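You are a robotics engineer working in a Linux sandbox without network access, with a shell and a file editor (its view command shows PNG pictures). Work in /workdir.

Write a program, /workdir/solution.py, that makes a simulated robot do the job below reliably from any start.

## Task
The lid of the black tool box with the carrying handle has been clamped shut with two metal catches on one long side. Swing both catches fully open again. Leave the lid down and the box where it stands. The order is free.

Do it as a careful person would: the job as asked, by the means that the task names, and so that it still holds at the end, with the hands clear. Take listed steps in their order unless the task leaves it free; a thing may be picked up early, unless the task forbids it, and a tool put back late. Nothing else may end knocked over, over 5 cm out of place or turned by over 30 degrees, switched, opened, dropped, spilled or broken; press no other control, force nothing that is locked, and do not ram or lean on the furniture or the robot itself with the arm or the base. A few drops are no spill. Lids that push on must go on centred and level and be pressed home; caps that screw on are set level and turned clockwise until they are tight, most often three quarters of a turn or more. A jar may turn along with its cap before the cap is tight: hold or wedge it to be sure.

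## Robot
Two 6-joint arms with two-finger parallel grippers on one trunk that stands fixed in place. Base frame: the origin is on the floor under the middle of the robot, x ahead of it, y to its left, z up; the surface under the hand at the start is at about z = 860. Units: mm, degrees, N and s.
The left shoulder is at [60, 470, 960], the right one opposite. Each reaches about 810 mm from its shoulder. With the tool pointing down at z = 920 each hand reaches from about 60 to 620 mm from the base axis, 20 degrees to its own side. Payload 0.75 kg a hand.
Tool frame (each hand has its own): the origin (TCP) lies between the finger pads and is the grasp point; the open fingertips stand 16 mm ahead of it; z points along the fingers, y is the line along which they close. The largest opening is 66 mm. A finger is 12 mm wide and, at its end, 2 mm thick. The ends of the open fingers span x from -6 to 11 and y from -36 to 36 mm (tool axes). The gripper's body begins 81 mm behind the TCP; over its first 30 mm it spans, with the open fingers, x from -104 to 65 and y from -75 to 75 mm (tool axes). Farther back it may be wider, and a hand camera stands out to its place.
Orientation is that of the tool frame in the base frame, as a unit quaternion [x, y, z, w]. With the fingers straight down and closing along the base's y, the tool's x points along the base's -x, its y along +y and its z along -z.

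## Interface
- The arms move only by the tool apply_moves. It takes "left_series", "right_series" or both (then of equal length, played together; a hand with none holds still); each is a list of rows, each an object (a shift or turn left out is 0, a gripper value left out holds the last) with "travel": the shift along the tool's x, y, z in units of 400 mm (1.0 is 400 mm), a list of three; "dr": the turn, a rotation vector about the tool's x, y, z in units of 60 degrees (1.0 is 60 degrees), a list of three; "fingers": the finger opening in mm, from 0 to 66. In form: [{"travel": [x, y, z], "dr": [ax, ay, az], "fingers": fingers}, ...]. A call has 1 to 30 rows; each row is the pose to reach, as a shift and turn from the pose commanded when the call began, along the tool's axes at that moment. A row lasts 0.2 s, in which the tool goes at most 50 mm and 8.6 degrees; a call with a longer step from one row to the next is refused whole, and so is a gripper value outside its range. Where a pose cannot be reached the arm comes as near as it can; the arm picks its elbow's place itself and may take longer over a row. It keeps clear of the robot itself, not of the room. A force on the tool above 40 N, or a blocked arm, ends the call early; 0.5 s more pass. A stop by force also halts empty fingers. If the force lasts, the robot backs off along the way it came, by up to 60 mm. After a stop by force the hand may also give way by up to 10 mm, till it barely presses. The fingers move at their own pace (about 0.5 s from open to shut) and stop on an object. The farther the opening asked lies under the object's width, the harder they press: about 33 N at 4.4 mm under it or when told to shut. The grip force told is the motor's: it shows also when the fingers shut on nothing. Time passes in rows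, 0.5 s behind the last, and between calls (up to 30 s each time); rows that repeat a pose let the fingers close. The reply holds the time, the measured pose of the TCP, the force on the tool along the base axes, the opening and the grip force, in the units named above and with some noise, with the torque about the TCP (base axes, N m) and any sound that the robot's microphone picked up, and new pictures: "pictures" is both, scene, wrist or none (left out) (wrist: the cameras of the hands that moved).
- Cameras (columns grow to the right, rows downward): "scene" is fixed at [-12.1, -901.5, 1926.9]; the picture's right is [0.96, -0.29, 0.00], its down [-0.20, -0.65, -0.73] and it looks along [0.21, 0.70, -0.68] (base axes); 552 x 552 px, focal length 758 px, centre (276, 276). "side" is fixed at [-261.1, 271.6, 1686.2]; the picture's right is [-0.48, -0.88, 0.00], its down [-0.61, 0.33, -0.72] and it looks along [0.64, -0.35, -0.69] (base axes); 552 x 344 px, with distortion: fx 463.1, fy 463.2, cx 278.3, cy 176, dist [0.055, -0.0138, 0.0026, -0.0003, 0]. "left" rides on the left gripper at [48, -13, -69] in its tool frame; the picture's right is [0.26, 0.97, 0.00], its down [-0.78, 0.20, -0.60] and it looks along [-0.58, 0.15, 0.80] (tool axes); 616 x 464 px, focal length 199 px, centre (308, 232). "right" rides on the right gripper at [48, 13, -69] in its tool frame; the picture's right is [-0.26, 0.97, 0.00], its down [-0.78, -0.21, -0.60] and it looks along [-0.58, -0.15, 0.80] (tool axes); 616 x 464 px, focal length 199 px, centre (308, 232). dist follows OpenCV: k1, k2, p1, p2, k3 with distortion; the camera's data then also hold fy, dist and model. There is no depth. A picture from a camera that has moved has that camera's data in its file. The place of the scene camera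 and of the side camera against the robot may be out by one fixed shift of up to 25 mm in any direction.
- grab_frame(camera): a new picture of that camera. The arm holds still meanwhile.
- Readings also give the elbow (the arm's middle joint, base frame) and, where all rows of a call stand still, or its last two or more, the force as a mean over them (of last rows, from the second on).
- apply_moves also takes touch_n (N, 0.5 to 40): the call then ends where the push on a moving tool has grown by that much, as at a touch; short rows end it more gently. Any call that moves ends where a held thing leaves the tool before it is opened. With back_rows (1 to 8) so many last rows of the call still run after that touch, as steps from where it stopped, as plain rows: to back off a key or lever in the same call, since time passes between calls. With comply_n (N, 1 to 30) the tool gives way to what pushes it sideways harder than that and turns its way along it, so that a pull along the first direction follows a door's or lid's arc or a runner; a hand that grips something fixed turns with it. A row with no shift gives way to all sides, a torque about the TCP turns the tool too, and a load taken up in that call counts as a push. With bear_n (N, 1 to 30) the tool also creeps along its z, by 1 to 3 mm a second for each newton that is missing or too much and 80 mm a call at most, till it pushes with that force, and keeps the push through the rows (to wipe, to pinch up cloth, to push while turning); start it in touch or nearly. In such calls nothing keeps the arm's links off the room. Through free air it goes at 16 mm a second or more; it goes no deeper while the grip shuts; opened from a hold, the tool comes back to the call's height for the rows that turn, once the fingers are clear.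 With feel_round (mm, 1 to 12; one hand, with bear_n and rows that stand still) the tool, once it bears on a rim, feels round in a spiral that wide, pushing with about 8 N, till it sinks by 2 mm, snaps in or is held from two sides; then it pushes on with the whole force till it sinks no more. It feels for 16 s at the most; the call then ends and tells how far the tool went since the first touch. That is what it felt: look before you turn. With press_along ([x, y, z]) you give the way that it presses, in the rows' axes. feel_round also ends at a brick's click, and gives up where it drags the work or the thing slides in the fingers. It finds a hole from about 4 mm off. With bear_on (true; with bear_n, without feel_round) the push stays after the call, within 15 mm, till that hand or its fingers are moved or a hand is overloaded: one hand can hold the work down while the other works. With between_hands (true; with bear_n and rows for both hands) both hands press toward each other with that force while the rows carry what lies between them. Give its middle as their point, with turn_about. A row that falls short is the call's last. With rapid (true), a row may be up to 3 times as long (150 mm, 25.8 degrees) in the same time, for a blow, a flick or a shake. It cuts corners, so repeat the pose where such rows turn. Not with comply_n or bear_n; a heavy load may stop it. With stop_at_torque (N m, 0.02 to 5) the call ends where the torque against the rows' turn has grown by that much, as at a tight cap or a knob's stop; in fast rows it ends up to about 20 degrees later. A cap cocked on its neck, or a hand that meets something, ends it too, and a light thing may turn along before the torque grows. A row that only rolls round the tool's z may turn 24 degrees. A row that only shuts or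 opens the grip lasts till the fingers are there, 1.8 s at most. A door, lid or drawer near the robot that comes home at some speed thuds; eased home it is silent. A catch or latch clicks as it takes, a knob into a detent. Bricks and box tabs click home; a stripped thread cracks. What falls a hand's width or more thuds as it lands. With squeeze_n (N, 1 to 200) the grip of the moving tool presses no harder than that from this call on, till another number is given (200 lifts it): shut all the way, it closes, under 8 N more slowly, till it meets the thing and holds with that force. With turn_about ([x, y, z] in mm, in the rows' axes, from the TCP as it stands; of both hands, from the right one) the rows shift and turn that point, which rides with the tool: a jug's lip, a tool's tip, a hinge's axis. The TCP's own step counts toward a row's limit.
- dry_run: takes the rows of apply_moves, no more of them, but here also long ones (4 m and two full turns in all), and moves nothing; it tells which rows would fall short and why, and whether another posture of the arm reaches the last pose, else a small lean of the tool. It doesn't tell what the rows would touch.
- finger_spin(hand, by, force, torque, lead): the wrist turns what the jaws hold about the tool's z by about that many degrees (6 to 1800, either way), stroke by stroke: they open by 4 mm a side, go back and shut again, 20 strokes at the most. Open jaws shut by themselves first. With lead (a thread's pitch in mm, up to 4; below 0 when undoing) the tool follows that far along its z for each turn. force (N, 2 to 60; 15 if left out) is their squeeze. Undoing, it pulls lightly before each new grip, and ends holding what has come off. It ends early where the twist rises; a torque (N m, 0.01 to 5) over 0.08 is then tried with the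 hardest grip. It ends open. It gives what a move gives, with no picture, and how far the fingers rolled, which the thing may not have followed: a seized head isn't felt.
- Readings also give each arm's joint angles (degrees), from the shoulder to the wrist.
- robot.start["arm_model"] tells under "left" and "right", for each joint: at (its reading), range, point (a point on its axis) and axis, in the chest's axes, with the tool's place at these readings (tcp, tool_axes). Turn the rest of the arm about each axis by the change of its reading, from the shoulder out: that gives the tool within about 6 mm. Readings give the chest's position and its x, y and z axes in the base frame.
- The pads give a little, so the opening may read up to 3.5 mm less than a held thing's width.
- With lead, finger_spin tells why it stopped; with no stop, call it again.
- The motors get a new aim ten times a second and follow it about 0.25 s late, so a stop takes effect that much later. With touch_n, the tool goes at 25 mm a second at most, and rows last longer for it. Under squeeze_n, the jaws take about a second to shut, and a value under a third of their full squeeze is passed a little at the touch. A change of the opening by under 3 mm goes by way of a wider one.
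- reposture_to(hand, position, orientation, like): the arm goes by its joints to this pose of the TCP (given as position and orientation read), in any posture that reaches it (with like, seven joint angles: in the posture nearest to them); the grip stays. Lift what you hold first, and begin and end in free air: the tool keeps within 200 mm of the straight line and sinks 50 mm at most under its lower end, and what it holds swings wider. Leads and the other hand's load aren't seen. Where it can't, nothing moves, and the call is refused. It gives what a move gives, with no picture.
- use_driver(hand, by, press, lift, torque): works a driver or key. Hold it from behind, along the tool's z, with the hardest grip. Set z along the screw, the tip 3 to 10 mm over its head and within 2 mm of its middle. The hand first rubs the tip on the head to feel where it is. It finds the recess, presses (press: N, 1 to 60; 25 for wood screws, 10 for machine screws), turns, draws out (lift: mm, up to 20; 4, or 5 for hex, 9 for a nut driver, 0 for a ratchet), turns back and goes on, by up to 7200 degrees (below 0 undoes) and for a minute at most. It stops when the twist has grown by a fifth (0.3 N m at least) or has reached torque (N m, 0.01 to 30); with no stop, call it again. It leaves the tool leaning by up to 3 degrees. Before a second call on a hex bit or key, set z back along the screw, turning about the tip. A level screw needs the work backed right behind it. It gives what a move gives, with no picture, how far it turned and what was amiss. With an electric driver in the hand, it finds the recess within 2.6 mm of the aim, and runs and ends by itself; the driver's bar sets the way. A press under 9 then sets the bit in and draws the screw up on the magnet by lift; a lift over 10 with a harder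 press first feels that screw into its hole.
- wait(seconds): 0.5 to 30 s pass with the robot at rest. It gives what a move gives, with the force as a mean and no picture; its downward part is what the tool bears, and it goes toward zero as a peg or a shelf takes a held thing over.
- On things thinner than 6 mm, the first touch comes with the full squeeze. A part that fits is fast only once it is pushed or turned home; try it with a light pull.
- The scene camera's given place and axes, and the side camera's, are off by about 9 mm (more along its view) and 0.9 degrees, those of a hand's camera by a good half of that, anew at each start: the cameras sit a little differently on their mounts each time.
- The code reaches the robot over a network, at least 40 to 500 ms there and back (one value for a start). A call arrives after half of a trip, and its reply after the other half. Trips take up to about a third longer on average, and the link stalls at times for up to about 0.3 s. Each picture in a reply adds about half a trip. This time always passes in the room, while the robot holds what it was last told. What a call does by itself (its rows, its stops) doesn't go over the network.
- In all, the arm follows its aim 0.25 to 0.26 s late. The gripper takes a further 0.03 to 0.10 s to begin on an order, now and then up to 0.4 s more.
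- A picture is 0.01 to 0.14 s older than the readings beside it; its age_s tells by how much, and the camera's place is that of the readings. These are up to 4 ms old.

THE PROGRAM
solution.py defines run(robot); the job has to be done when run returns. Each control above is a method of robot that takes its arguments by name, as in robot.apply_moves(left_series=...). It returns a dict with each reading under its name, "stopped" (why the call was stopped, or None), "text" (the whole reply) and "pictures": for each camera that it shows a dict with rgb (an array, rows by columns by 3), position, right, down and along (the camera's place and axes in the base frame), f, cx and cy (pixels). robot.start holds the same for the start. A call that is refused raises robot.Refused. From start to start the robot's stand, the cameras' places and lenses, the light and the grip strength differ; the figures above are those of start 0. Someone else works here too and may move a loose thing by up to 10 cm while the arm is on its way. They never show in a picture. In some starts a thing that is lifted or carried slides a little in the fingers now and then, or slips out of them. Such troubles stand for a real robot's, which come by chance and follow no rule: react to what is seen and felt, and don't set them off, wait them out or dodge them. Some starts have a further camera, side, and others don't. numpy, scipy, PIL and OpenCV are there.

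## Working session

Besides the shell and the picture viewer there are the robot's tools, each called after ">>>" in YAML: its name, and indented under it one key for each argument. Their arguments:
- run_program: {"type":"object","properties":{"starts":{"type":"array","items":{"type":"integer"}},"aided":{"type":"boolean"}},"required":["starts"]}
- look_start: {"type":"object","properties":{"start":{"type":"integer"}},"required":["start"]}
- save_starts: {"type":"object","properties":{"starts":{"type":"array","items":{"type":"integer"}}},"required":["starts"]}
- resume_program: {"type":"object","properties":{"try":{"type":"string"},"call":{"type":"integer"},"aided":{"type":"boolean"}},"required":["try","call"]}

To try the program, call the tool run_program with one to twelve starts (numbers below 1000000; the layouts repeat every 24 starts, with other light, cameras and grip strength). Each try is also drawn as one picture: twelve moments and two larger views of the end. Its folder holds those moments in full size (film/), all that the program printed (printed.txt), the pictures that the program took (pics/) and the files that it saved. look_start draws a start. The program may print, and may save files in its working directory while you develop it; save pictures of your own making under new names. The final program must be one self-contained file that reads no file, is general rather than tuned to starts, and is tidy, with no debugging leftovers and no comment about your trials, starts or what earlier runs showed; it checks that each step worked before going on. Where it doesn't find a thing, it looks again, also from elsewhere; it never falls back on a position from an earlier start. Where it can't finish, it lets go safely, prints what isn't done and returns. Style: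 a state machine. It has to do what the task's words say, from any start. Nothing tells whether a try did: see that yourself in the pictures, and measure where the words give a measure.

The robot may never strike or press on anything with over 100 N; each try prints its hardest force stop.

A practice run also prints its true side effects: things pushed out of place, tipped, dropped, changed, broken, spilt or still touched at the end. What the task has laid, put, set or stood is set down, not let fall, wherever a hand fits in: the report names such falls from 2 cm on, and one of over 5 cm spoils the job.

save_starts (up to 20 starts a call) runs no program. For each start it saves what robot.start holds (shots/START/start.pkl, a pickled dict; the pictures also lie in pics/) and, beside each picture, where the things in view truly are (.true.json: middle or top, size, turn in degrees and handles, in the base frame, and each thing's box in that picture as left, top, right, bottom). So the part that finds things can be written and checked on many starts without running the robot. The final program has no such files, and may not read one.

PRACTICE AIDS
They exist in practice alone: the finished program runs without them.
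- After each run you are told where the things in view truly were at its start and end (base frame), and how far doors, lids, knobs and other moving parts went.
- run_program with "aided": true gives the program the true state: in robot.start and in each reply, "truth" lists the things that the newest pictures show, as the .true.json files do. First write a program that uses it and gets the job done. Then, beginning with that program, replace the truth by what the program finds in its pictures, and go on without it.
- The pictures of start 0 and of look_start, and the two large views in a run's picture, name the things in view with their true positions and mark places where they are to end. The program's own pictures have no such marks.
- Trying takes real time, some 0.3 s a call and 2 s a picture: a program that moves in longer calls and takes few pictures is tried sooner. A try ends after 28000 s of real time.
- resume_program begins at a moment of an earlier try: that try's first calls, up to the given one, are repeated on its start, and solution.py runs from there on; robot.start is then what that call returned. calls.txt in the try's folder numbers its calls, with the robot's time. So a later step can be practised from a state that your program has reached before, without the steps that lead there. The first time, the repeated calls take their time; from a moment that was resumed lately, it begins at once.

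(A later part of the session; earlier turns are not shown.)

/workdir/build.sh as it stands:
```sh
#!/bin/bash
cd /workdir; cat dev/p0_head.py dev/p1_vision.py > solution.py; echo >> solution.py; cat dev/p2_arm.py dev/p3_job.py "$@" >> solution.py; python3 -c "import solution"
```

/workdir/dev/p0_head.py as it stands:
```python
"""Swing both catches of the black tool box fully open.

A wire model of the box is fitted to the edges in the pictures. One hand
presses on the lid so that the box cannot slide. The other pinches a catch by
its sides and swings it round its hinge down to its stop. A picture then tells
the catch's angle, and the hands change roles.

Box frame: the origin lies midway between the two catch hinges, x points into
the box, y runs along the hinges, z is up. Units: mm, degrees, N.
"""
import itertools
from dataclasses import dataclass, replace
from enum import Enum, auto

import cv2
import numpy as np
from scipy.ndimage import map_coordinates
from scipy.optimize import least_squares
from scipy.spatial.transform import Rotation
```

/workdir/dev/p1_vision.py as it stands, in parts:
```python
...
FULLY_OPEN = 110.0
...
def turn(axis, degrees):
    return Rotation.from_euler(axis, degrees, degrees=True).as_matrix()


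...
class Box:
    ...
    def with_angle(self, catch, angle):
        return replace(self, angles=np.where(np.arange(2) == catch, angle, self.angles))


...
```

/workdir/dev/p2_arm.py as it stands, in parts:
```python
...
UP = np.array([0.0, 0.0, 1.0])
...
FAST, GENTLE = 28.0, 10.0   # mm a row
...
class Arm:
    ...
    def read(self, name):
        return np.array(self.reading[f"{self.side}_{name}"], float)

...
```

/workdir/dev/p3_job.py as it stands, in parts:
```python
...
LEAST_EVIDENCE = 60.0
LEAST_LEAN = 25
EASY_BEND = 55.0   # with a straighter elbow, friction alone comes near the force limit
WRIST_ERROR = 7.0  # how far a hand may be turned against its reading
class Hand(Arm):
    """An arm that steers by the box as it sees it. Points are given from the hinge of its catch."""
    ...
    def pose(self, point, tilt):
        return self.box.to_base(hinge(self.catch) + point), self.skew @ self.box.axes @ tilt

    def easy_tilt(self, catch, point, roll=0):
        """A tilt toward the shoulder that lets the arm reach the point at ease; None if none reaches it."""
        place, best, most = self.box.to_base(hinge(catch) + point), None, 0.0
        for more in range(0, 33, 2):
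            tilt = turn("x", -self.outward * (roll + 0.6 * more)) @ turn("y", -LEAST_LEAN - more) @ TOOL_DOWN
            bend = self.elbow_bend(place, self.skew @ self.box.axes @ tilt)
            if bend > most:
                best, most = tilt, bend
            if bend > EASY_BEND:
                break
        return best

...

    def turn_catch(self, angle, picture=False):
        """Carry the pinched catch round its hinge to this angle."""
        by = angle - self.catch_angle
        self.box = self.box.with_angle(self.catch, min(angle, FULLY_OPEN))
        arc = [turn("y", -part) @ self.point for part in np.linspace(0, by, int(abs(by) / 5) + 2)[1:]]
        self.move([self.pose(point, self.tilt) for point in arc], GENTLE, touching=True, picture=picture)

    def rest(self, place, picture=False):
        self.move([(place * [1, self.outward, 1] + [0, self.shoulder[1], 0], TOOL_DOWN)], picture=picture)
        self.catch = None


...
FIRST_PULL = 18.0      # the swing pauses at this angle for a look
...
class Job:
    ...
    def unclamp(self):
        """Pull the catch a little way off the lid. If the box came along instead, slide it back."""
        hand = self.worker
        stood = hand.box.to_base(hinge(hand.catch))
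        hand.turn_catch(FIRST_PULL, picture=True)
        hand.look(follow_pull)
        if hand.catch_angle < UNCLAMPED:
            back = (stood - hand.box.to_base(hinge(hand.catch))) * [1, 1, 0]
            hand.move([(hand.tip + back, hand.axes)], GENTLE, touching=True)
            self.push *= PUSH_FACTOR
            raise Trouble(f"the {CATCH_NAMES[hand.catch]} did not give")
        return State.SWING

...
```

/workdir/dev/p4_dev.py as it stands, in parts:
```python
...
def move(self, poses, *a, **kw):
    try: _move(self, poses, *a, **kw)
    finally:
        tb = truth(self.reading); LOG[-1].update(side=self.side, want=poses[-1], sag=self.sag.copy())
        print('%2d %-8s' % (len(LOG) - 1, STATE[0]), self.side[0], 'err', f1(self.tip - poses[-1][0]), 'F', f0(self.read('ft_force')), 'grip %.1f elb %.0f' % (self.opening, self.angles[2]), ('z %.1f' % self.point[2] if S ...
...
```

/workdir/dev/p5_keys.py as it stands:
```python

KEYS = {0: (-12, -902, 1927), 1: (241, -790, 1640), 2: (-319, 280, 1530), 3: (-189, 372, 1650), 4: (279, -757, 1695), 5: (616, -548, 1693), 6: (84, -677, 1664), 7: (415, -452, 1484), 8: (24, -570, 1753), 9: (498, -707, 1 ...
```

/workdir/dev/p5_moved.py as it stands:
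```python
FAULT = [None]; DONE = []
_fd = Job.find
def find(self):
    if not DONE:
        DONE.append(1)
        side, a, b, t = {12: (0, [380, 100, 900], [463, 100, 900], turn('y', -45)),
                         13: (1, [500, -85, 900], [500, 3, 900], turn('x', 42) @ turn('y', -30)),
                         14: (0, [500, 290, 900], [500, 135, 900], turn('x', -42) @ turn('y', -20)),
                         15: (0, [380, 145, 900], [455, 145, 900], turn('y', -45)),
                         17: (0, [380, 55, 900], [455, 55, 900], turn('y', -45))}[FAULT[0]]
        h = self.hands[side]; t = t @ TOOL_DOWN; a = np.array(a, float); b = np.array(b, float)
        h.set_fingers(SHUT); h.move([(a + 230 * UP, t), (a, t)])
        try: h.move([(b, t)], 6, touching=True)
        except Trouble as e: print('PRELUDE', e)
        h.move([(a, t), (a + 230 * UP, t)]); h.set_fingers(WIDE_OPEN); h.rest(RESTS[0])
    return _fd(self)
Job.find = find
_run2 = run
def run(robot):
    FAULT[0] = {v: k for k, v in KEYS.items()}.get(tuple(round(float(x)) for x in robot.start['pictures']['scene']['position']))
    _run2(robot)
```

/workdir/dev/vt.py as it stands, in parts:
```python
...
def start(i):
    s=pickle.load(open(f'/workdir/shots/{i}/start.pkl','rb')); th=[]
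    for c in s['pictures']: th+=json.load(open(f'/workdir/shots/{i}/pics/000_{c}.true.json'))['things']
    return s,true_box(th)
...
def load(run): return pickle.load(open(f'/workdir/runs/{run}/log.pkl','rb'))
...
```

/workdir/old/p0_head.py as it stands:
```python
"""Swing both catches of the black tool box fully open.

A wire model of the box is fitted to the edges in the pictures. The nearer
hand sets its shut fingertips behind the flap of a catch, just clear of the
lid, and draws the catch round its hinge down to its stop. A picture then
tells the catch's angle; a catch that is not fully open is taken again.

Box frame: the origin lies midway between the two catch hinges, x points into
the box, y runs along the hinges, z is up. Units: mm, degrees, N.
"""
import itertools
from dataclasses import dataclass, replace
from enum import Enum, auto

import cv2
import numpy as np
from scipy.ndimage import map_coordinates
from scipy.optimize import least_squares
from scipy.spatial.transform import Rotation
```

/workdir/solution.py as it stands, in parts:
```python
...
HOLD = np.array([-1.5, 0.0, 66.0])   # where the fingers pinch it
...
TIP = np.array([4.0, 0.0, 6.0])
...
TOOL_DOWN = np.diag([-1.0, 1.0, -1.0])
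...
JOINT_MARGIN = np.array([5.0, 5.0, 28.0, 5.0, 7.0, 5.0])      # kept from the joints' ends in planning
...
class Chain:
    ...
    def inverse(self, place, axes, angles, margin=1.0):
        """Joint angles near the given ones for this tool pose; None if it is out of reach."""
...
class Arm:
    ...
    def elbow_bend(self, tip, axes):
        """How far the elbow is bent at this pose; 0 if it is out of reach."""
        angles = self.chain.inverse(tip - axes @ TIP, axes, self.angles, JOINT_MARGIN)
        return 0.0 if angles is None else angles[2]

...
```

```bash
cd /workdir && python3 dev/stats.py 021 | cut -c1-200; grep -v '^      tip' runs/021_start13/out.txt | sed -n '10,36p'; grep -E ' r err' runs/021_start12/out.txt | cut -c1-75
```

```text
021_start12 ev 255 m 0.65 j 8 ae 2.0 F 29ster lid [78.8 78.8 85.5 85.4] al 4 (-1.5 62 @15) (0.0 69 @14) g [27.7, 26.1] a [110.1, 110.8] mv 45/5.5 end [110. 110.] []
021_start13 ev 294 m 0.57 j 13 ae 3.1 F 32insr lid [91.2] al 10 (-0.9 63 @16) (59.5 -21 @112) (59.3 -16 @110) (58.1 -20 @113) (58.9 -16 @110) g [26.0] a [110.1] mv 80/11.0 end [110.  -0.] ['UNCLAMP: t
021_start14 ev 260 m 0.55 j 5 ae 1.3 F 28chel lid [83.8 83.5 87.5 87.5] al 4 (-2.8 63 @14) (-0.8 62 @18) g [25.2, 27.6] a [110.6, 110.0] mv 137/8.2 end [110. 110.] []
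021_start15 ev 267 m 0.68 j 5 ae 2.7 F 23insr lid [84.2 84.1 81.9 81.7] al 4 (-3.8 62 @16) (2.2 68 @16) g [24.8, 25.9] a [110.1, 110.0] mv 33/3.4 end [110.  109.8] []
021_start17 ev 251 m 0.69 j 5 ae 1.6 F 28uncr lid [89.1 89.  89.4] al 4 (-2.9 62 @17) (1.4 71 @19) g [25.4, 28.5] a [110.0, 111.1] mv 48/9.9 end [110. 110.] []
 9 park     r err (-3.1 1.8 3.1) F (12 0 10) grip 65.9 elb 93  true None
12 inspect  l err (-3.2 -1.5 1.0) F (1 1 8) grip 65.9 elb 104  true (420.5 175.5 -5.8 -0.0 -0.0)
14 inspect  r err (-1.9 4.0 -14.4) F (-2 -30 -11) grip 65.9 elb 44  true (420.5 175.5 -5.8 -0.0 -0.0)
15 steady   r fingers (0.0 18.9) true (420.5 175.5 -5.8 -0.0 -0.0)
16 steady   r err (1.2 1.1 2.4) F (-8 -18 -4) grip 0.0 elb 42 z 132.4 true (420.5 175.5 -5.8 -0.0 -0.0)
17 steady   r err (0.8 -1.3 30.0) F (5 14 22) grip 0.0 elb 55 z 91.2 true (420.5 175.5 -5.8 -0.0 -0.0)
18 align    l err (0.3 -1.6 -2.7) F (-13 8 -6) grip 65.9 elb 97  true (420.5 175.5 -5.8 -0.0 -0.0)
19 align    l err (-0.1 0.9 -0.1) F (1 -2 8) grip 65.9 elb 100  true (420.5 175.5 -5.8 -0.0 -0.0)
20 pinch    l fingers (27.4 11.8) true (421.0 175.5 -6.2 0.3 -0.0)
21 unclamp  l err (1.6 -0.4 0.6) F (14 -10 7) grip 27.4 elb 104  true (420.5 175.5 -5.8 15.0 -0.0)
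22 swing    l err (-0.4 -0.7 2.1) F (-3 -1 11) grip 26.0 elb 123  true (421.0 175.5 -6.2 110.0 -0.0)
23 check    l fingers (65.9 0.2) true (421.0 175.5 -6.2 109.5 -0.0)
24 check    l err (1.4 0.5 -0.3) F (1 1 -11) grip 65.9 elb 121  true (421.0 175.5 -6.2 109.6 -0.0)
25 check    l err (-1.5 -0.7 2.3) F (-9 9 -12) grip 65.9 elb 99  true (421.0 175.5 -6.2 109.8 -0.0)
26 check    r err (-0.8 -1.3 2.0) F (0 -3 -9) grip 0.0 elb 52  true (421.0 175.5 -6.2 109.8 -0.0)
27 check    r fingers (65.9 0.1) true (421.0 175.5 -6.2 109.8 -0.0)
28 inspect  l err (-1.1 -1.7 -1.4) F (9 -9 7) grip 65.9 elb 104  true (421.0 175.5 -6.2 109.8 -0.0)
29 inspect  r err (0.4 1.2 -3.6) F (-3 -30 -11) grip 65.9 elb 42  true (421.0 175.5 -6.2 109.8 -0.0)
31 choose   r err (-5.5 1.4 9.5) F (-11 1 -13) grip 65.9 elb 92  true (421.0 175.5 -6.2 109.8 -0.0)
32 inspect  l err (0.4 -0.2 0.7) F (-6 14 -13) grip 65.9 elb 82  true (421.0 175.5 -6.2 109.8 -0.0)
33 align    l err (0.6 0.2 -1.9) F (-12 17 -8) grip 65.9 elb 70  true (421.0 175.5 -6.2 109.8 -0.0)
34 align    l err (0.8 -1.0 -1.1) F (1 -2 7) grip 65.9 elb 73  true (421.0 175.5 -6.2 109.8 -0.0)
35 pinch    l fingers (27.7 12.9) true (421.0 175.5 -6.2 109.9 -0.0)
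36 unclamp  l err (4.0 2.2 2.9) F (16 -19 6) grip 27.6 elb 77  true (413.5 179.0 -9.2 110.0 0.9)
37 unclamp  l err (-4.1 -2.0 0.1) F (-16 18 -9) grip 27.7 elb 74  true (417.5 173.5 -7.2 110.0 -0.0)
UNCLAMP: the right catch did not give
38 recover  l fingers (65.7 0.1) true (417.5 173.5 -7.2 110.0 -0.0)
 2 park     r err (1.0 0.0 -1.4) F (12 -1 10) grip 65.9 elb 93  true None
12 inspect  r err (1.2 1.8 -7.9) F (-9 -22 -13) grip 65.9 elb 56  true (444
14 steady   r err (-0.7 1.1 -0.1) F (-16 -18 -7) grip 0.0 elb 56 z 129.9 tr
15 steady   r err (2.8 0.2 14.7) F (11 13 17) grip 0.0 elb 68 z 78.8 true (
16 steady   r err (3.5 0.8 28.3) F (14 15 21) grip 0.0 elb 69 z 78.8 true (
25 check    r err (0.8 -2.7 1.4) F (-0 -1 -10) grip 0.0 elb 65  true (444.0
28 inspect  r err (1.2 1.3 -1.9) F (-6 -14 -10) grip 65.9 elb 58  true (444
33 align    r err (0.2 0.6 -5.4) F (-2 -3 2) grip 65.9 elb 63  true (444.5 
34 align    r err (-0.4 0.4 2.1) F (-11 -17 -4) grip 65.9 elb 60  true (444
36 unclamp  r err (-0.4 -1.1 1.7) F (14 23 6) grip 30.8 elb 65  true (443.0
37 swing    r err (-10.1 1.6 1.9) F (-16 -18 6) grip 26.1 elb 86  true (447
39 check    r err (-0.5 -2.1 0.3) F (8 16 -3) grip 65.9 elb 89  true (447.0
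40 check    r err (-2.1 0.9 0.5) F (-6 -16 -8) grip 65.9 elb 69  true (447.
43 inspect  r err (0.9 1.0 -0.3) F (-11 -20 -12) grip 65.9 elb 56  true (44
45 finish   r err (-3.6 0.8 3.5) F (-10 1 -12) grip 65.9 elb 93  true (447.
```

```bash
cd /workdir && cp dev/p3_job.py old/p3_job_v3.py && python3 - <<'E'
p='dev/p3_job.py'; s=open(p).read()
old=s[s.index("    def turn_catch"):s.index("    def rest(")]
new='''    def turn_catch(self, angle, push=0.0, picture=False):
        """Carry the pinched catch round its hinge to this angle, bearing down on it with the push."""
        by = angle - self.catch_angle
        self.box = self.box.with_angle(self.catch, min(angle, FULLY_OPEN))
        arc = [turn("y", -part) @ self.point - push * self.give * UP
               for part in np.linspace(0, by, int(abs(by) / 5) + 2)[0 if push else 1:]]
        self.move([self.pose(point, self.tilt) for point in arc], GENTLE, touching=True, picture=picture)

'''
s=s.replace(old,new)
s=s.replace("hand.turn_catch(FIRST_PULL, picture=True)","hand.turn_catch(FIRST_PULL, 0.0 if self.helper else self.push, picture=True)")
open(p,'w').write(s)
E
cat >> dev/p5_moved.py <<'E'
_et = Hand.easy_tilt
Hand.easy_tilt = lambda self, *a, **k: None if FAULT[0] == 8 and self.side == 'right' else _et(self, *a, **k)
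E
sed -i 's/    if not DONE:/    if not DONE and FAULT[0] != 8:/' dev/p5_moved.py
./build.sh dev/p4_dev.py dev/p5_keys.py dev/p5_moved.py
```

```text
(no output)
```

>>> run_program:
  starts: [8,13]
  aided: true

```text
start 8: the program ran to its end; ended at 249 s after 60 calls; force stops 0; side effects: none; picture: runs/022_start8/film.png
truly, at the start (base frame, mm): left catch middle [406.0, 184.0, 1012.0], turned to -0.0 degrees (shut 0.0, open 110.0); right catch middle [406.0, 16.0, 1012.0], turned to -0.0 degrees (shut 0.0, open 110.0); black spares box lid middle [499.0, 100.0, 1026.0], turned to -0.0 degrees (shut 0.0, open 105.0); black spares box middle [500.0, 100.0, 921.0], turned -90.0 degrees
truly, at the end (base frame, mm): left catch middle [348.0, 194.0, 951.0], turned to 110.0 degrees (shut 0.0, open 110.0); right catch middle [364.0, 20.0, 1012.0], turned to -0.0 degrees (shut 0.0, open 110.0)
truly, parts that move: left catch turns from 0 (shut) to 110 (open) degrees: -0 at the start, -0 to 110 on the way, 110 at the end; right catch turns from 0 (shut) to 110 (open) degrees: -0 at the start, -0 to 0.8 on the way, -0 at the end; black spares box lid turns from 0 (shut) to 105 (open) degrees: -0 at the start, -0 to -0 on the way, -0 at the end; upright clamp handle slides from 0 (shut) to -43 (open) mm: 0 at the start, 0 to 0 on the way, 0 at the end; upright clamp screw turns from 0 (shut) to 3700 (open) degrees: 7.3 at the start, 7.3 to 7.3 on the way, 7.3 at the end
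UNCLAMP: the right catch did not give
UNCLAMP: the right catch did not give
SWING: stopped in row 19 (left hand): the held thing left the tool; the commanded pose is now the measured one
UNCLAMP: the right catch did not give
NOT DONE: the right catch was not seen fully open.

start 13: the program ran to its end; ended at 302 s after 78 calls; force stops 0; side effects: none; picture: runs/022_start13/film.png
truly, at the start (base frame, mm): left catch middle [406.0, 184.0, 1012.0], turned to -0.0 degrees (shut 0.0, open 110.0); right catch middle [406.0, 16.0, 1012.0], turned to -0.0 degrees (shut 0.0, open 110.0); black spares box lid middle [499.0, 100.0, 1026.0], turned to -0.0 degrees (shut 0.0, open 105.0); black spares box middle [500.0, 100.0, 921.0], turned -90.0 degrees
truly, at the end (base frame, mm): left catch middle [381.0, 257.0, 951.0], turned to 110.0 degrees (shut 0.0, open 110.0); right catch middle [400.0, 83.0, 1012.0], turned to -0.0 degrees (shut 0.0, open 110.0); black spares box lid middle [505.0, 150.0, 1026.0], turned to -0.0 degrees (shut 0.0, open 105.0)
truly, parts that move: left catch turns from 0 (shut) to 110 (open) degrees: -0 at the start, -0 to 110 on the way, 110 at the end; right catch turns from 0 (shut) to 110 (open) degrees: -0 at the start, -0 to 0.8 on the way, -0 at the end; black spares box lid turns from 0 (shut) to 105 (open) degrees: -0 at the start, -0 to -0 on the way, -0 at the end; upper belt switch turns from -50 (shut) to 50 (open) degrees: 0 at the start, 0 to 0 on the way, 0 at the end; lower belt switch turns from -50 (shut) to 50 (open) degrees: 0 at the start, 0 to 0 on the way, 0 at the end; right clamp handle slides from 0 (shut) to -43 (open) mm: 0 at the start, 0 to 0 on the way, 0 at the end; middle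 clamp screw turns from 0 (shut) to 3700 (open) degrees: 7.3 at the start, 7.3 to 7.3 on the way, 7.3 at the end; belt speed switch turns from -45 (shut) to 45 (open) degrees: -45 at the start, -45 to -45 on the way, -45 at the end
UNCLAMP: the right catch did not give
UNCLAMP: the right catch did not give
UNCLAMP: the right catch did not give
UNCLAMP: the right catch did not give
NOT DONE: the right catch was not seen fully open.
```

```bash
cd /workdir && grep -A1 -E 'unclamp|swing|check +l err' runs/022_start8/out.txt | grep -v -E '^--|recover|inspect' | cut -c1-140
```

```text
10 unclamp  l err (0.4 0.2 3.9) F (11 -12 8) grip 27.7 elb 99  true (403.5 101.0 -0.3 20.7 -0.0)
      tip (-18.6 -0.3 51.4) jump (0.5 -1.5 1.5) rot (-4.0 2.1 0.6) yaw 0.1 ang (20.3 0.0) ev 225 m 0.64 0.69
11 swing    l err (0.5 1.9 1.0) F (-2 0 6) grip 26.8 elb 114  true (403.5 101.0 -0.3 109.2 -0.0)
12 check    l fingers (65.9 0.1) true (403.5 101.0 -0.3 109.3 -0.0)
13 check    l err (0.0 0.0 -1.2) F (2 -0 -10) grip 65.9 elb 112  true (403.5 101.0 -0.3 109.3 -0.0)
      tip (-66.7 3.3 17.6) jump (0.6 -1.5 0.6) rot (-3.7 2.0 1.1) yaw 0.1 ang (109.4 0.0) ev 493 m 0.80 0.90
14 check    l err (-2.7 -1.2 2.6) F (-7 10 -12) grip 65.9 elb 91  true (403.5 101.0 -0.3 109.3 -0.0)
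21 unclamp  l err (6.3 3.5 9.2) F (15 -20 7) grip 28.4 elb 69  true (395.5 104.0 -3.1 110.0 0.8)
      tip (-0.3 -0.0 44.8) jump (11.8 -4.4 0.7) rot (-3.3 2.6 -0.4) yaw 0.1 ang (115.0 1.1) ev 224 m 0.53 0.71
22 unclamp  l err (-3.1 -1.8 -0.1) F (-14 21 -0) grip 28.4 elb 66  true (400.0 98.0 -1.4 110.0 -0.0)
UNCLAMP: the right catch did not give
33 unclamp  l err (6.5 2.7 11.8) F (14 -20 8) grip 28.6 elb 70  true (392.5 101.5 -4.5 110.0 0.8)
      tip (-0.5 -0.1 45.1) jump (12.4 -3.2 0.4) rot (-3.4 2.7 -0.1) yaw -1.3 ang (115.0 0.0) ev 221 m 0.54 0.68
34 unclamp  l err (-4.1 -2.1 -0.0) F (-15 20 -7) grip 28.6 elb 67  true (396.5 96.0 -2.4 110.0 -0.0)
UNCLAMP: the right catch did not give
45 unclamp  l err (8.0 1.9 10.7) F (14 -19 7) grip 28.3 elb 70  true (389.5 101.5 -5.8 110.0 0.5)
      tip (-1.8 0.1 31.4) jump (10.5 -5.1 -0.1) rot (-3.4 3.1 -0.1) yaw -2.7 ang (115.0 8.6) ev 216 m 0.61 0.69
46 swing    l err (0.3 2.2 18.3) F (-5 9 -6) grip 13.0 elb 79  true (381.0 106.0 -9.6 110.0 0.0)
SWING: stopped in row 19 (left hand): the held thing left the tool; the commanded pose is now the measured one
48 check    l err (2.4 -0.6 11.7) F (1 -0 -9) grip 65.9 elb 77  true (381.0 106.0 -9.6 110.0 0.0)
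      tip (-30.9 -2.8 59.0) jump (15.9 -8.7 1.4) rot (-3.2 2.8 -0.0) yaw -2.7 ang (110.1 0.3) ev 442 m 0.61 0.69
49 check    l err (-1.9 -1.4 0.7) F (-7 17 -9) grip 65.9 elb 60  true (381.0 106.0 -9.6 110.0 0.0)
54 unclamp  l err (4.8 1.8 11.0) F (13 -19 10) grip 28.1 elb 74  true (373.0 108.0 -12.4 110.0 0.7)
      tip (-3.7 -0.9 39.1) jump (13.2 -2.3 0.6) rot (-3.8 3.1 -0.0) yaw -10.1 ang (111.2 0.0) ev 235 m 0.60 0.63
55 unclamp  l err (-5.0 -1.1 -0.1) F (-14 18 -6) grip 28.1 elb 72  true (376.5 103.5 -10.6 110.0 -0.0)
UNCLAMP: the right catch did not give
```

```bash
cd /workdir && cp old/p3_job_v3.py dev/p3_job.py && ./build.sh && cat > dev/t_reach4.py <<'E'
import sys,pickle; sys.path.insert(0,'/workdir')
from solution import *
class R: start=pickle.load(open('/workdir/shots/0/start.pkl','rb'))
h=Hand(R,'right')
def fam1(more): return turn('x',-h.outward*0.6*more)@turn('y',-25-more)@TOOL_DOWN
def fam2(more): return turn('y',-25-more)@turn('x',-h.outward*0.5*more)@TOOL_DOWN
def fam3(more): return turn('y',-25-min(more,24))@turn('x',-h.outward*0.5*more)@TOOL_DOWN
for name,fam,top in (('now',fam1,33),('f2',fam2,41),('f3',fam3,49)):
    print(name)
    for x in (353,403,453,503):
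        out=''
        for y in (50,100,125,150,175,200):
            p=np.array([x,y-84,965.])+HOLD+15*UP; best=(0,0)
            for more in range(0,top,2):
                b=h.elbow_bend(p,fam(more))
                if b>best[0]: best=(b,more)
                if b>55: break
            t=fam(best[1]); q=h.chain.inverse(p-t@TIP,t,h.angles,JOINT_MARGIN)
            out+='  y%d: b%2.0f m%2d hi%2.0f q4 %3.0f'%(y,*best,h.elbow_bend(p+30*UP,t), q[3] if q is not None else 0)
        print(x,out)
print(h.chain.low,h.chain.high)
E
python3 dev/t_reach4.py
```

```text
now
353   y50: b58 m 0 hi50 q4 -22  y100: b55 m10 hi47 q4 -31  y125: b57 m18 hi50 q4 -40  y150: b56 m26 hi50 q4 -49  y175: b50 m32 hi43 q4 -56  y200: b34 m32 hi 0 q4 -54
403   y50: b55 m 4 hi47 q4 -24  y100: b56 m16 hi49 q4 -35  y125: b57 m24 hi51 q4 -45  y150: b55 m32 hi49 q4 -56  y175: b42 m32 hi34 q4 -54  y200: b 0 m 0 hi 0 q4   0
453   y50: b58 m12 hi51 q4 -29  y100: b55 m22 hi48 q4 -40  y125: b55 m30 hi49 q4 -51  y150: b46 m32 hi38 q4 -52  y175: b 0 m 0 hi 0 q4   0  y200: b 0 m 0 hi 0 q4   0
503   y50: b56 m18 hi49 q4 -32  y100: b57 m32 hi51 q4 -52  y125: b45 m32 hi38 q4 -50  y150: b 0 m 0 hi 0 q4   0  y175: b 0 m 0 hi 0 q4   0  y200: b 0 m 0 hi 0 q4   0
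f2
353   y50: b58 m 0 hi50 q4 -22  y100: b55 m10 hi47 q4 -31  y125: b58 m18 hi51 q4 -39  y150: b57 m24 hi50 q4 -45  y175: b58 m32 hi52 q4 -55  y200: b55 m38 hi50 q4 -62
403   y50: b55 m 4 hi47 q4 -24  y100: b57 m16 hi49 q4 -35  y125: b57 m22 hi50 q4 -41  y150: b56 m28 hi49 q4 -48  y175: b57 m36 hi52 q4 -58  y200: b52 m40 hi46 q4 -62
453   y50: b58 m12 hi51 q4 -28  y100: b57 m22 hi50 q4 -38  y125: b57 m28 hi51 q4 -45  y150: b56 m34 hi50 q4 -53  y175: b54 m40 hi49 q4 -61  y200: b41 m40 hi33 q4 -57
503   y50: b56 m18 hi49 q4 -31  y100: b55 m28 hi49 q4 -42  y125: b55 m34 hi50 q4 -50  y150: b54 m40 hi49 q4 -59  y175: b42 m40 hi34 q4 -54  y200: b 0 m 0 hi 0 q4   0
f3
353   y50: b58 m 0 hi50 q4 -22  y100: b55 m10 hi47 q4 -31  y125: b58 m18 hi51 q4 -39  y150: b57 m24 hi50 q4 -45  y175: b55 m36 hi48 q4 -44  y200: b53 m48 hi46 q4 -42
403   y50: b55 m 4 hi47 q4 -24  y100: b57 m16 hi49 q4 -35  y125: b57 m22 hi50 q4 -41  y150: b55 m32 hi49 q4 -42  y175: b56 m48 hi50 q4 -39  y200: b44 m48 hi35 q4 -37
453   y50: b58 m12 hi51 q4 -28  y100: b57 m22 hi50 q4 -38  y125: b56 m32 hi49 q4 -39  y150: b56 m48 hi50 q4 -34  y175: b45 m48 hi36 q4 -33  y200: b 0 m 0 hi 0 q4   0
503   y50: b56 m18 hi49 q4 -31  y100: b56 m36 hi50 q4 -33  y125: b54 m48 hi47 q4 -28  y150: b42 m48 hi32 q4 -27  y175: b 0 m 0 hi 0 q4   0  y200: b 0 m 0 hi 0 q4   0
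[-175. -104.    2. -175. -105. -175.] [175.  70. 178. 175. 126. 175.]
```

```bash
cd /workdir && python3 - <<'E'
p='dev/p3_job.py'; s=open(p).read()
s=s.replace('''        for more in range(0, 33, 2):
            tilt = turn("x", -self.outward * (roll + 0.6 * more)) @ turn("y", -LEAST_LEAN - more) @ TOOL_DOWN
''','''        for lean in LEANS:
            sideways = (lean - LEANS[0]) / 2
            tilt = turn("XYX", [-self.outward * roll, -lean, -self.outward * sideways]) @ TOOL_DOWN
''')
s=s.replace("LEAST_LEAN = 25\n","LEANS = range(25, 66, 2)\n")
open(p,'w').write(s)
E
./build.sh dev/p4_dev.py dev/p5_keys.py dev/p5_moved.py; python3 -c "
from solution import *
print(np.allclose(turn('XYX',[10,-30,5]),turn('x',10)@turn('y',-30)@turn('x',5)))"
```

```text
True
```

>>> run_program:
  starts: [13,12]
  aided: true

```text
start 13: the program ran to its end; ended at 969 s after 261 calls; force stops 0; side effects: spares box was pushed out of place; picture: runs/023_start13/film.png
truly, at the start (base frame, mm): left catch middle [406.0, 184.0, 1012.0], turned to -0.0 degrees (shut 0.0, open 110.0); right catch middle [406.0, 16.0, 1012.0], turned to -0.0 degrees (shut 0.0, open 110.0); black spares box lid middle [499.0, 100.0, 1026.0], turned to -0.0 degrees (shut 0.0, open 105.0); black spares box middle [500.0, 100.0, 921.0], turned -90.0 degrees
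truly, at the end (base frame, mm): left catch middle [408.0, 228.0, 951.0], turned to 110.0 degrees (shut 0.0, open 110.0); right catch middle [512.0, 88.0, 1012.0], turned to -0.0 degrees (shut 0.0, open 110.0); black spares box lid middle [569.0, 199.0, 1026.0], turned to -0.0 degrees (shut 0.0, open 105.0)
truly, parts that move: left catch turns from 0 (shut) to 110 (open) degrees: -0 at the start, -0 to 110 on the way, 110 at the end; right catch turns from 0 (shut) to 110 (open) degrees: -0 at the start, -0 to -0 on the way, -0 at the end; black spares box lid turns from 0 (shut) to 105 (open) degrees: -0 at the start, -0 to -0 on the way, -0 at the end; upper belt switch turns from -50 (shut) to 50 (open) degrees: 0 at the start, 0 to 0 on the way, 0 at the end; lower belt switch turns from -50 (shut) to 50 (open) degrees: 0 at the start, 0 to 0 on the way, 0 at the end; right clamp handle slides from 0 (shut) to -43 (open) mm: 0 at the start, 0 to 0 on the way, 0 at the end; middle clamp screw turns from 0 (shut) to 3700 (open) degrees: 7.3 at the start, 7.3 to 7.3 on the way, 7.3 at the end; belt speed switch turns from -45 (shut) to 45 (open) degrees: -45 at the start, -45 to -45 on the way, -45 at the end
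ALIGN: the fingers do not settle at the right catch
ALIGN: the fingers do not settle at the right catch
ALIGN: the fingers do not settle at the right catch
ALIGN: the fingers do not settle at the right catch
ALIGN: the fingers do not settle at the right catch
ALIGN: the fingers do not settle at the right catch
ALIGN: the fingers do not settle at the right catch
ALIGN: the fingers do not settle at the right catch
ALIGN: the fingers do not settle at the right catch
ALIGN: the fingers do not settle at the right catch
ALIGN: the fingers do not settle at the right catch
ALIGN: the fingers do not settle at the right catch
NOT DONE: the right catch was not seen fully open.

start 12: the program ran to its end; ended at 195 s after 46 calls; force stops 0; side effects: none; picture: runs/023_start12/film.png
truly, at the start (base frame, mm): left catch middle [406.0, 184.0, 1012.0], turned to -0.0 degrees (shut 0.0, open 110.0); right catch middle [406.0, 16.0, 1012.0], turned to -0.0 degrees (shut 0.0, open 110.0); black spares box lid middle [499.0, 100.0, 1026.0], turned to -0.0 degrees (shut 0.0, open 105.0); black spares box middle [500.0, 100.0, 921.0], turned -90.0 degrees
truly, at the end (base frame, mm): left catch middle [394.0, 170.0, 951.0], turned to 110.0 degrees (shut 0.0, open 110.0); right catch middle [410.0, 3.0, 951.0], turned to 110.0 degrees (shut 0.0, open 110.0)
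truly, parts that move: left catch turns from 0 (shut) to 110 (open) degrees: -0 at the start, -0 to 110 on the way, 110 at the end; right catch turns from 0 (shut) to 110 (open) degrees: -0 at the start, -0 to 110 on the way, 110 at the end; black spares box lid turns from 0 (shut) to 105 (open) degrees: -0 at the start, -0 to -0 on the way, -0 at the end; upright clamp pad slides from -58 (shut) to 42 (open) mm: 0.1 at the start, 0.1 to 0.1 on the way, 0.1 at the end; upright clamp screw turns from 0 (shut) to 3700 (open) degrees: 7.3 at the start, 7.3 to 7.3 on the way, 7.3 at the end; upright clamp handle slides from 0 (shut) to -43 (open) mm: 0 at the start, 0 to 0 on the way, 0 at the end; upper belt switch turns from -50 (shut) to 50 (open) degrees: 0 at the start, 0 to 0 on the way, 0 at the end; dispenser trigger turns from 0 (shut) to 8 (open) degrees: -0 at the start, -0 to -0 on the way, -0 at the end
```

```bash
cd /workdir && python3 dev/stats.py 023_start12; awk '/align +r/{p=1} /recover/{if(p)exit} p' runs/023_start13/out.txt | cut -c1-140; awk '/align +r/{p=1} /check/{if(p)exit} p' runs/023_start12/out.txt | cut -c1-140; cat dev/show.py; k=$(grep -m3 -E 'align +r' runs/023_start13/out.txt | tail -1 | awk '{print $1}'); python3 -c "
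import pickle,cv2
L=pickle.load(open('runs/023_start13/log.pkl','rb'))
import numpy as np
cv2.imwrite('v/z.jpg',np.hstack([L[k]['r']['pictures']['right']['rgb'][...,::-1] for k in ($k-2,$k)]))"
```

```text
023_start12 ev 251 m 0.67 j 5 ae 1.9 F 31ster lid [79.3 79.2 85.2 84.9] al 4 (-0.8 62 @16) (0.1 65 @18) g [27.7, 27.3] a [110.2, 110.7] mv 45/5.1 end [110. 110.] []
34 align    r err (2.2 -0.8 -4.4) F (-0 3 6) grip 65.9 elb 65  true (421.0 173.5 -6.2 110.0 -0.0)
      tip (-40.4 -14.8 79.4) jump (-0.1 1.1 0.0) rot (4.4 4.2 -2.2) yaw -6.5 ang (110.3 0.8) ev 337 m 0.73 0.64
35 align    r err (-4.8 3.4 2.7) F (-12 -24 -2) grip 65.9 elb 57  true (421.5 173.5 -5.8 110.0 -0.0)
      tip (-7.8 2.5 69.0) jump (-0.2 -0.4 0.3) rot (4.5 4.2 -1.2) yaw -6.5 ang (110.3 0.0) ev 341 m 0.82 0.64
36 align    r err (-6.2 2.5 3.3) F (3 28 3) grip 65.9 elb 60  true (421.5 173.5 -5.8 110.0 -0.0)
      tip (-9.3 2.2 70.1) jump (-1.3 0.3 0.8) rot (4.8 4.1 -2.3) yaw -6.5 ang (110.3 0.0) ev 421 m 0.84 0.69
37 align    r err (0.0 1.6 2.5) F (-14 -22 -0) grip 65.5 elb 58  true (425.0 172.5 -4.1 110.0 -0.0)
      tip (-6.0 2.7 68.9) jump (-4.3 1.2 0.4) rot (4.8 4.0 -0.8) yaw -6.5 ang (110.3 0.0) ev 370 m 0.87 0.67
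38 align    r err (-3.1 1.5 3.4) F (1 25 4) grip 65.7 elb 62  true (426.0 172.0 -3.4 110.0 -0.0)
      tip (-9.3 1.7 68.6) jump (-4.5 0.5 -0.8) rot (4.8 4.4 -2.1) yaw -6.5 ang (110.3 0.0) ev 445 m 0.86 0.71
ALIGN: the fingers do not settle at the right catch
33 align    r err (0.3 -0.3 -2.8) F (2 4 8) grip 65.9 elb 63  true (446.0 91.5 4.8 110.0 -0.0)
      tip (-35.9 -4.5 95.8) jump (-2.7 2.9 0.2) rot (-2.0 1.4 1.1) yaw 6.1 ang (113.0 1.4) ev 442 m 0.77 0.71
34 align    r err (-0.5 1.2 1.0) F (-10 -14 -3) grip 65.9 elb 60  true (446.0 91.5 4.8 110.0 -0.0)
      tip (-2.0 1.6 66.7) jump (1.5 0.4 -0.2) rot (-1.8 1.2 1.7) yaw 6.1 ang (112.8 0.9) ev 251 m 0.58 0.67
35 pinch    r fingers (28.9 12.4) true (446.0 91.5 4.8 110.0 -0.0)
36 unclamp  r err (-0.4 -0.7 -0.5) F (15 24 5) grip 29.2 elb 65  true (446.0 91.5 4.8 110.0 17.5)
      tip (-20.3 -0.3 62.2) jump (-1.3 0.3 0.1) rot (-2.0 1.1 1.0) yaw 6.1 ang (112.4 18.2) ev 391 m 0.77 0.73
37 swing    r err (-8.1 1.6 0.4) F (-7 0 9) grip 27.3 elb 84  true (447.5 91.0 5.1 110.0 110.0)
from vt import *
run=sys.argv[1]; L=pickle.load(open(f'/workdir/runs/{run}/log.pkl','rb'))
ks=[int(k) for k in sys.argv[2].split(',')] if len(sys.argv)>2 and sys.argv[2]!='all' else range(len(L))
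size=int(sys.argv[3]) if len(sys.argv)>3 else 500
ims=[draw(hand_view(L[k]),Box(**L[k]['seen']),size,crop=(L[k]['catch'],) if len(sys.argv)>4 else True,label=f"{k} {L[k]['tag']}") for k in ks if 'seen' in L[k]]
cv2.imwrite('/workdir/v/z.jpg',mont(ims,min(len(ims),2000//size)))
```

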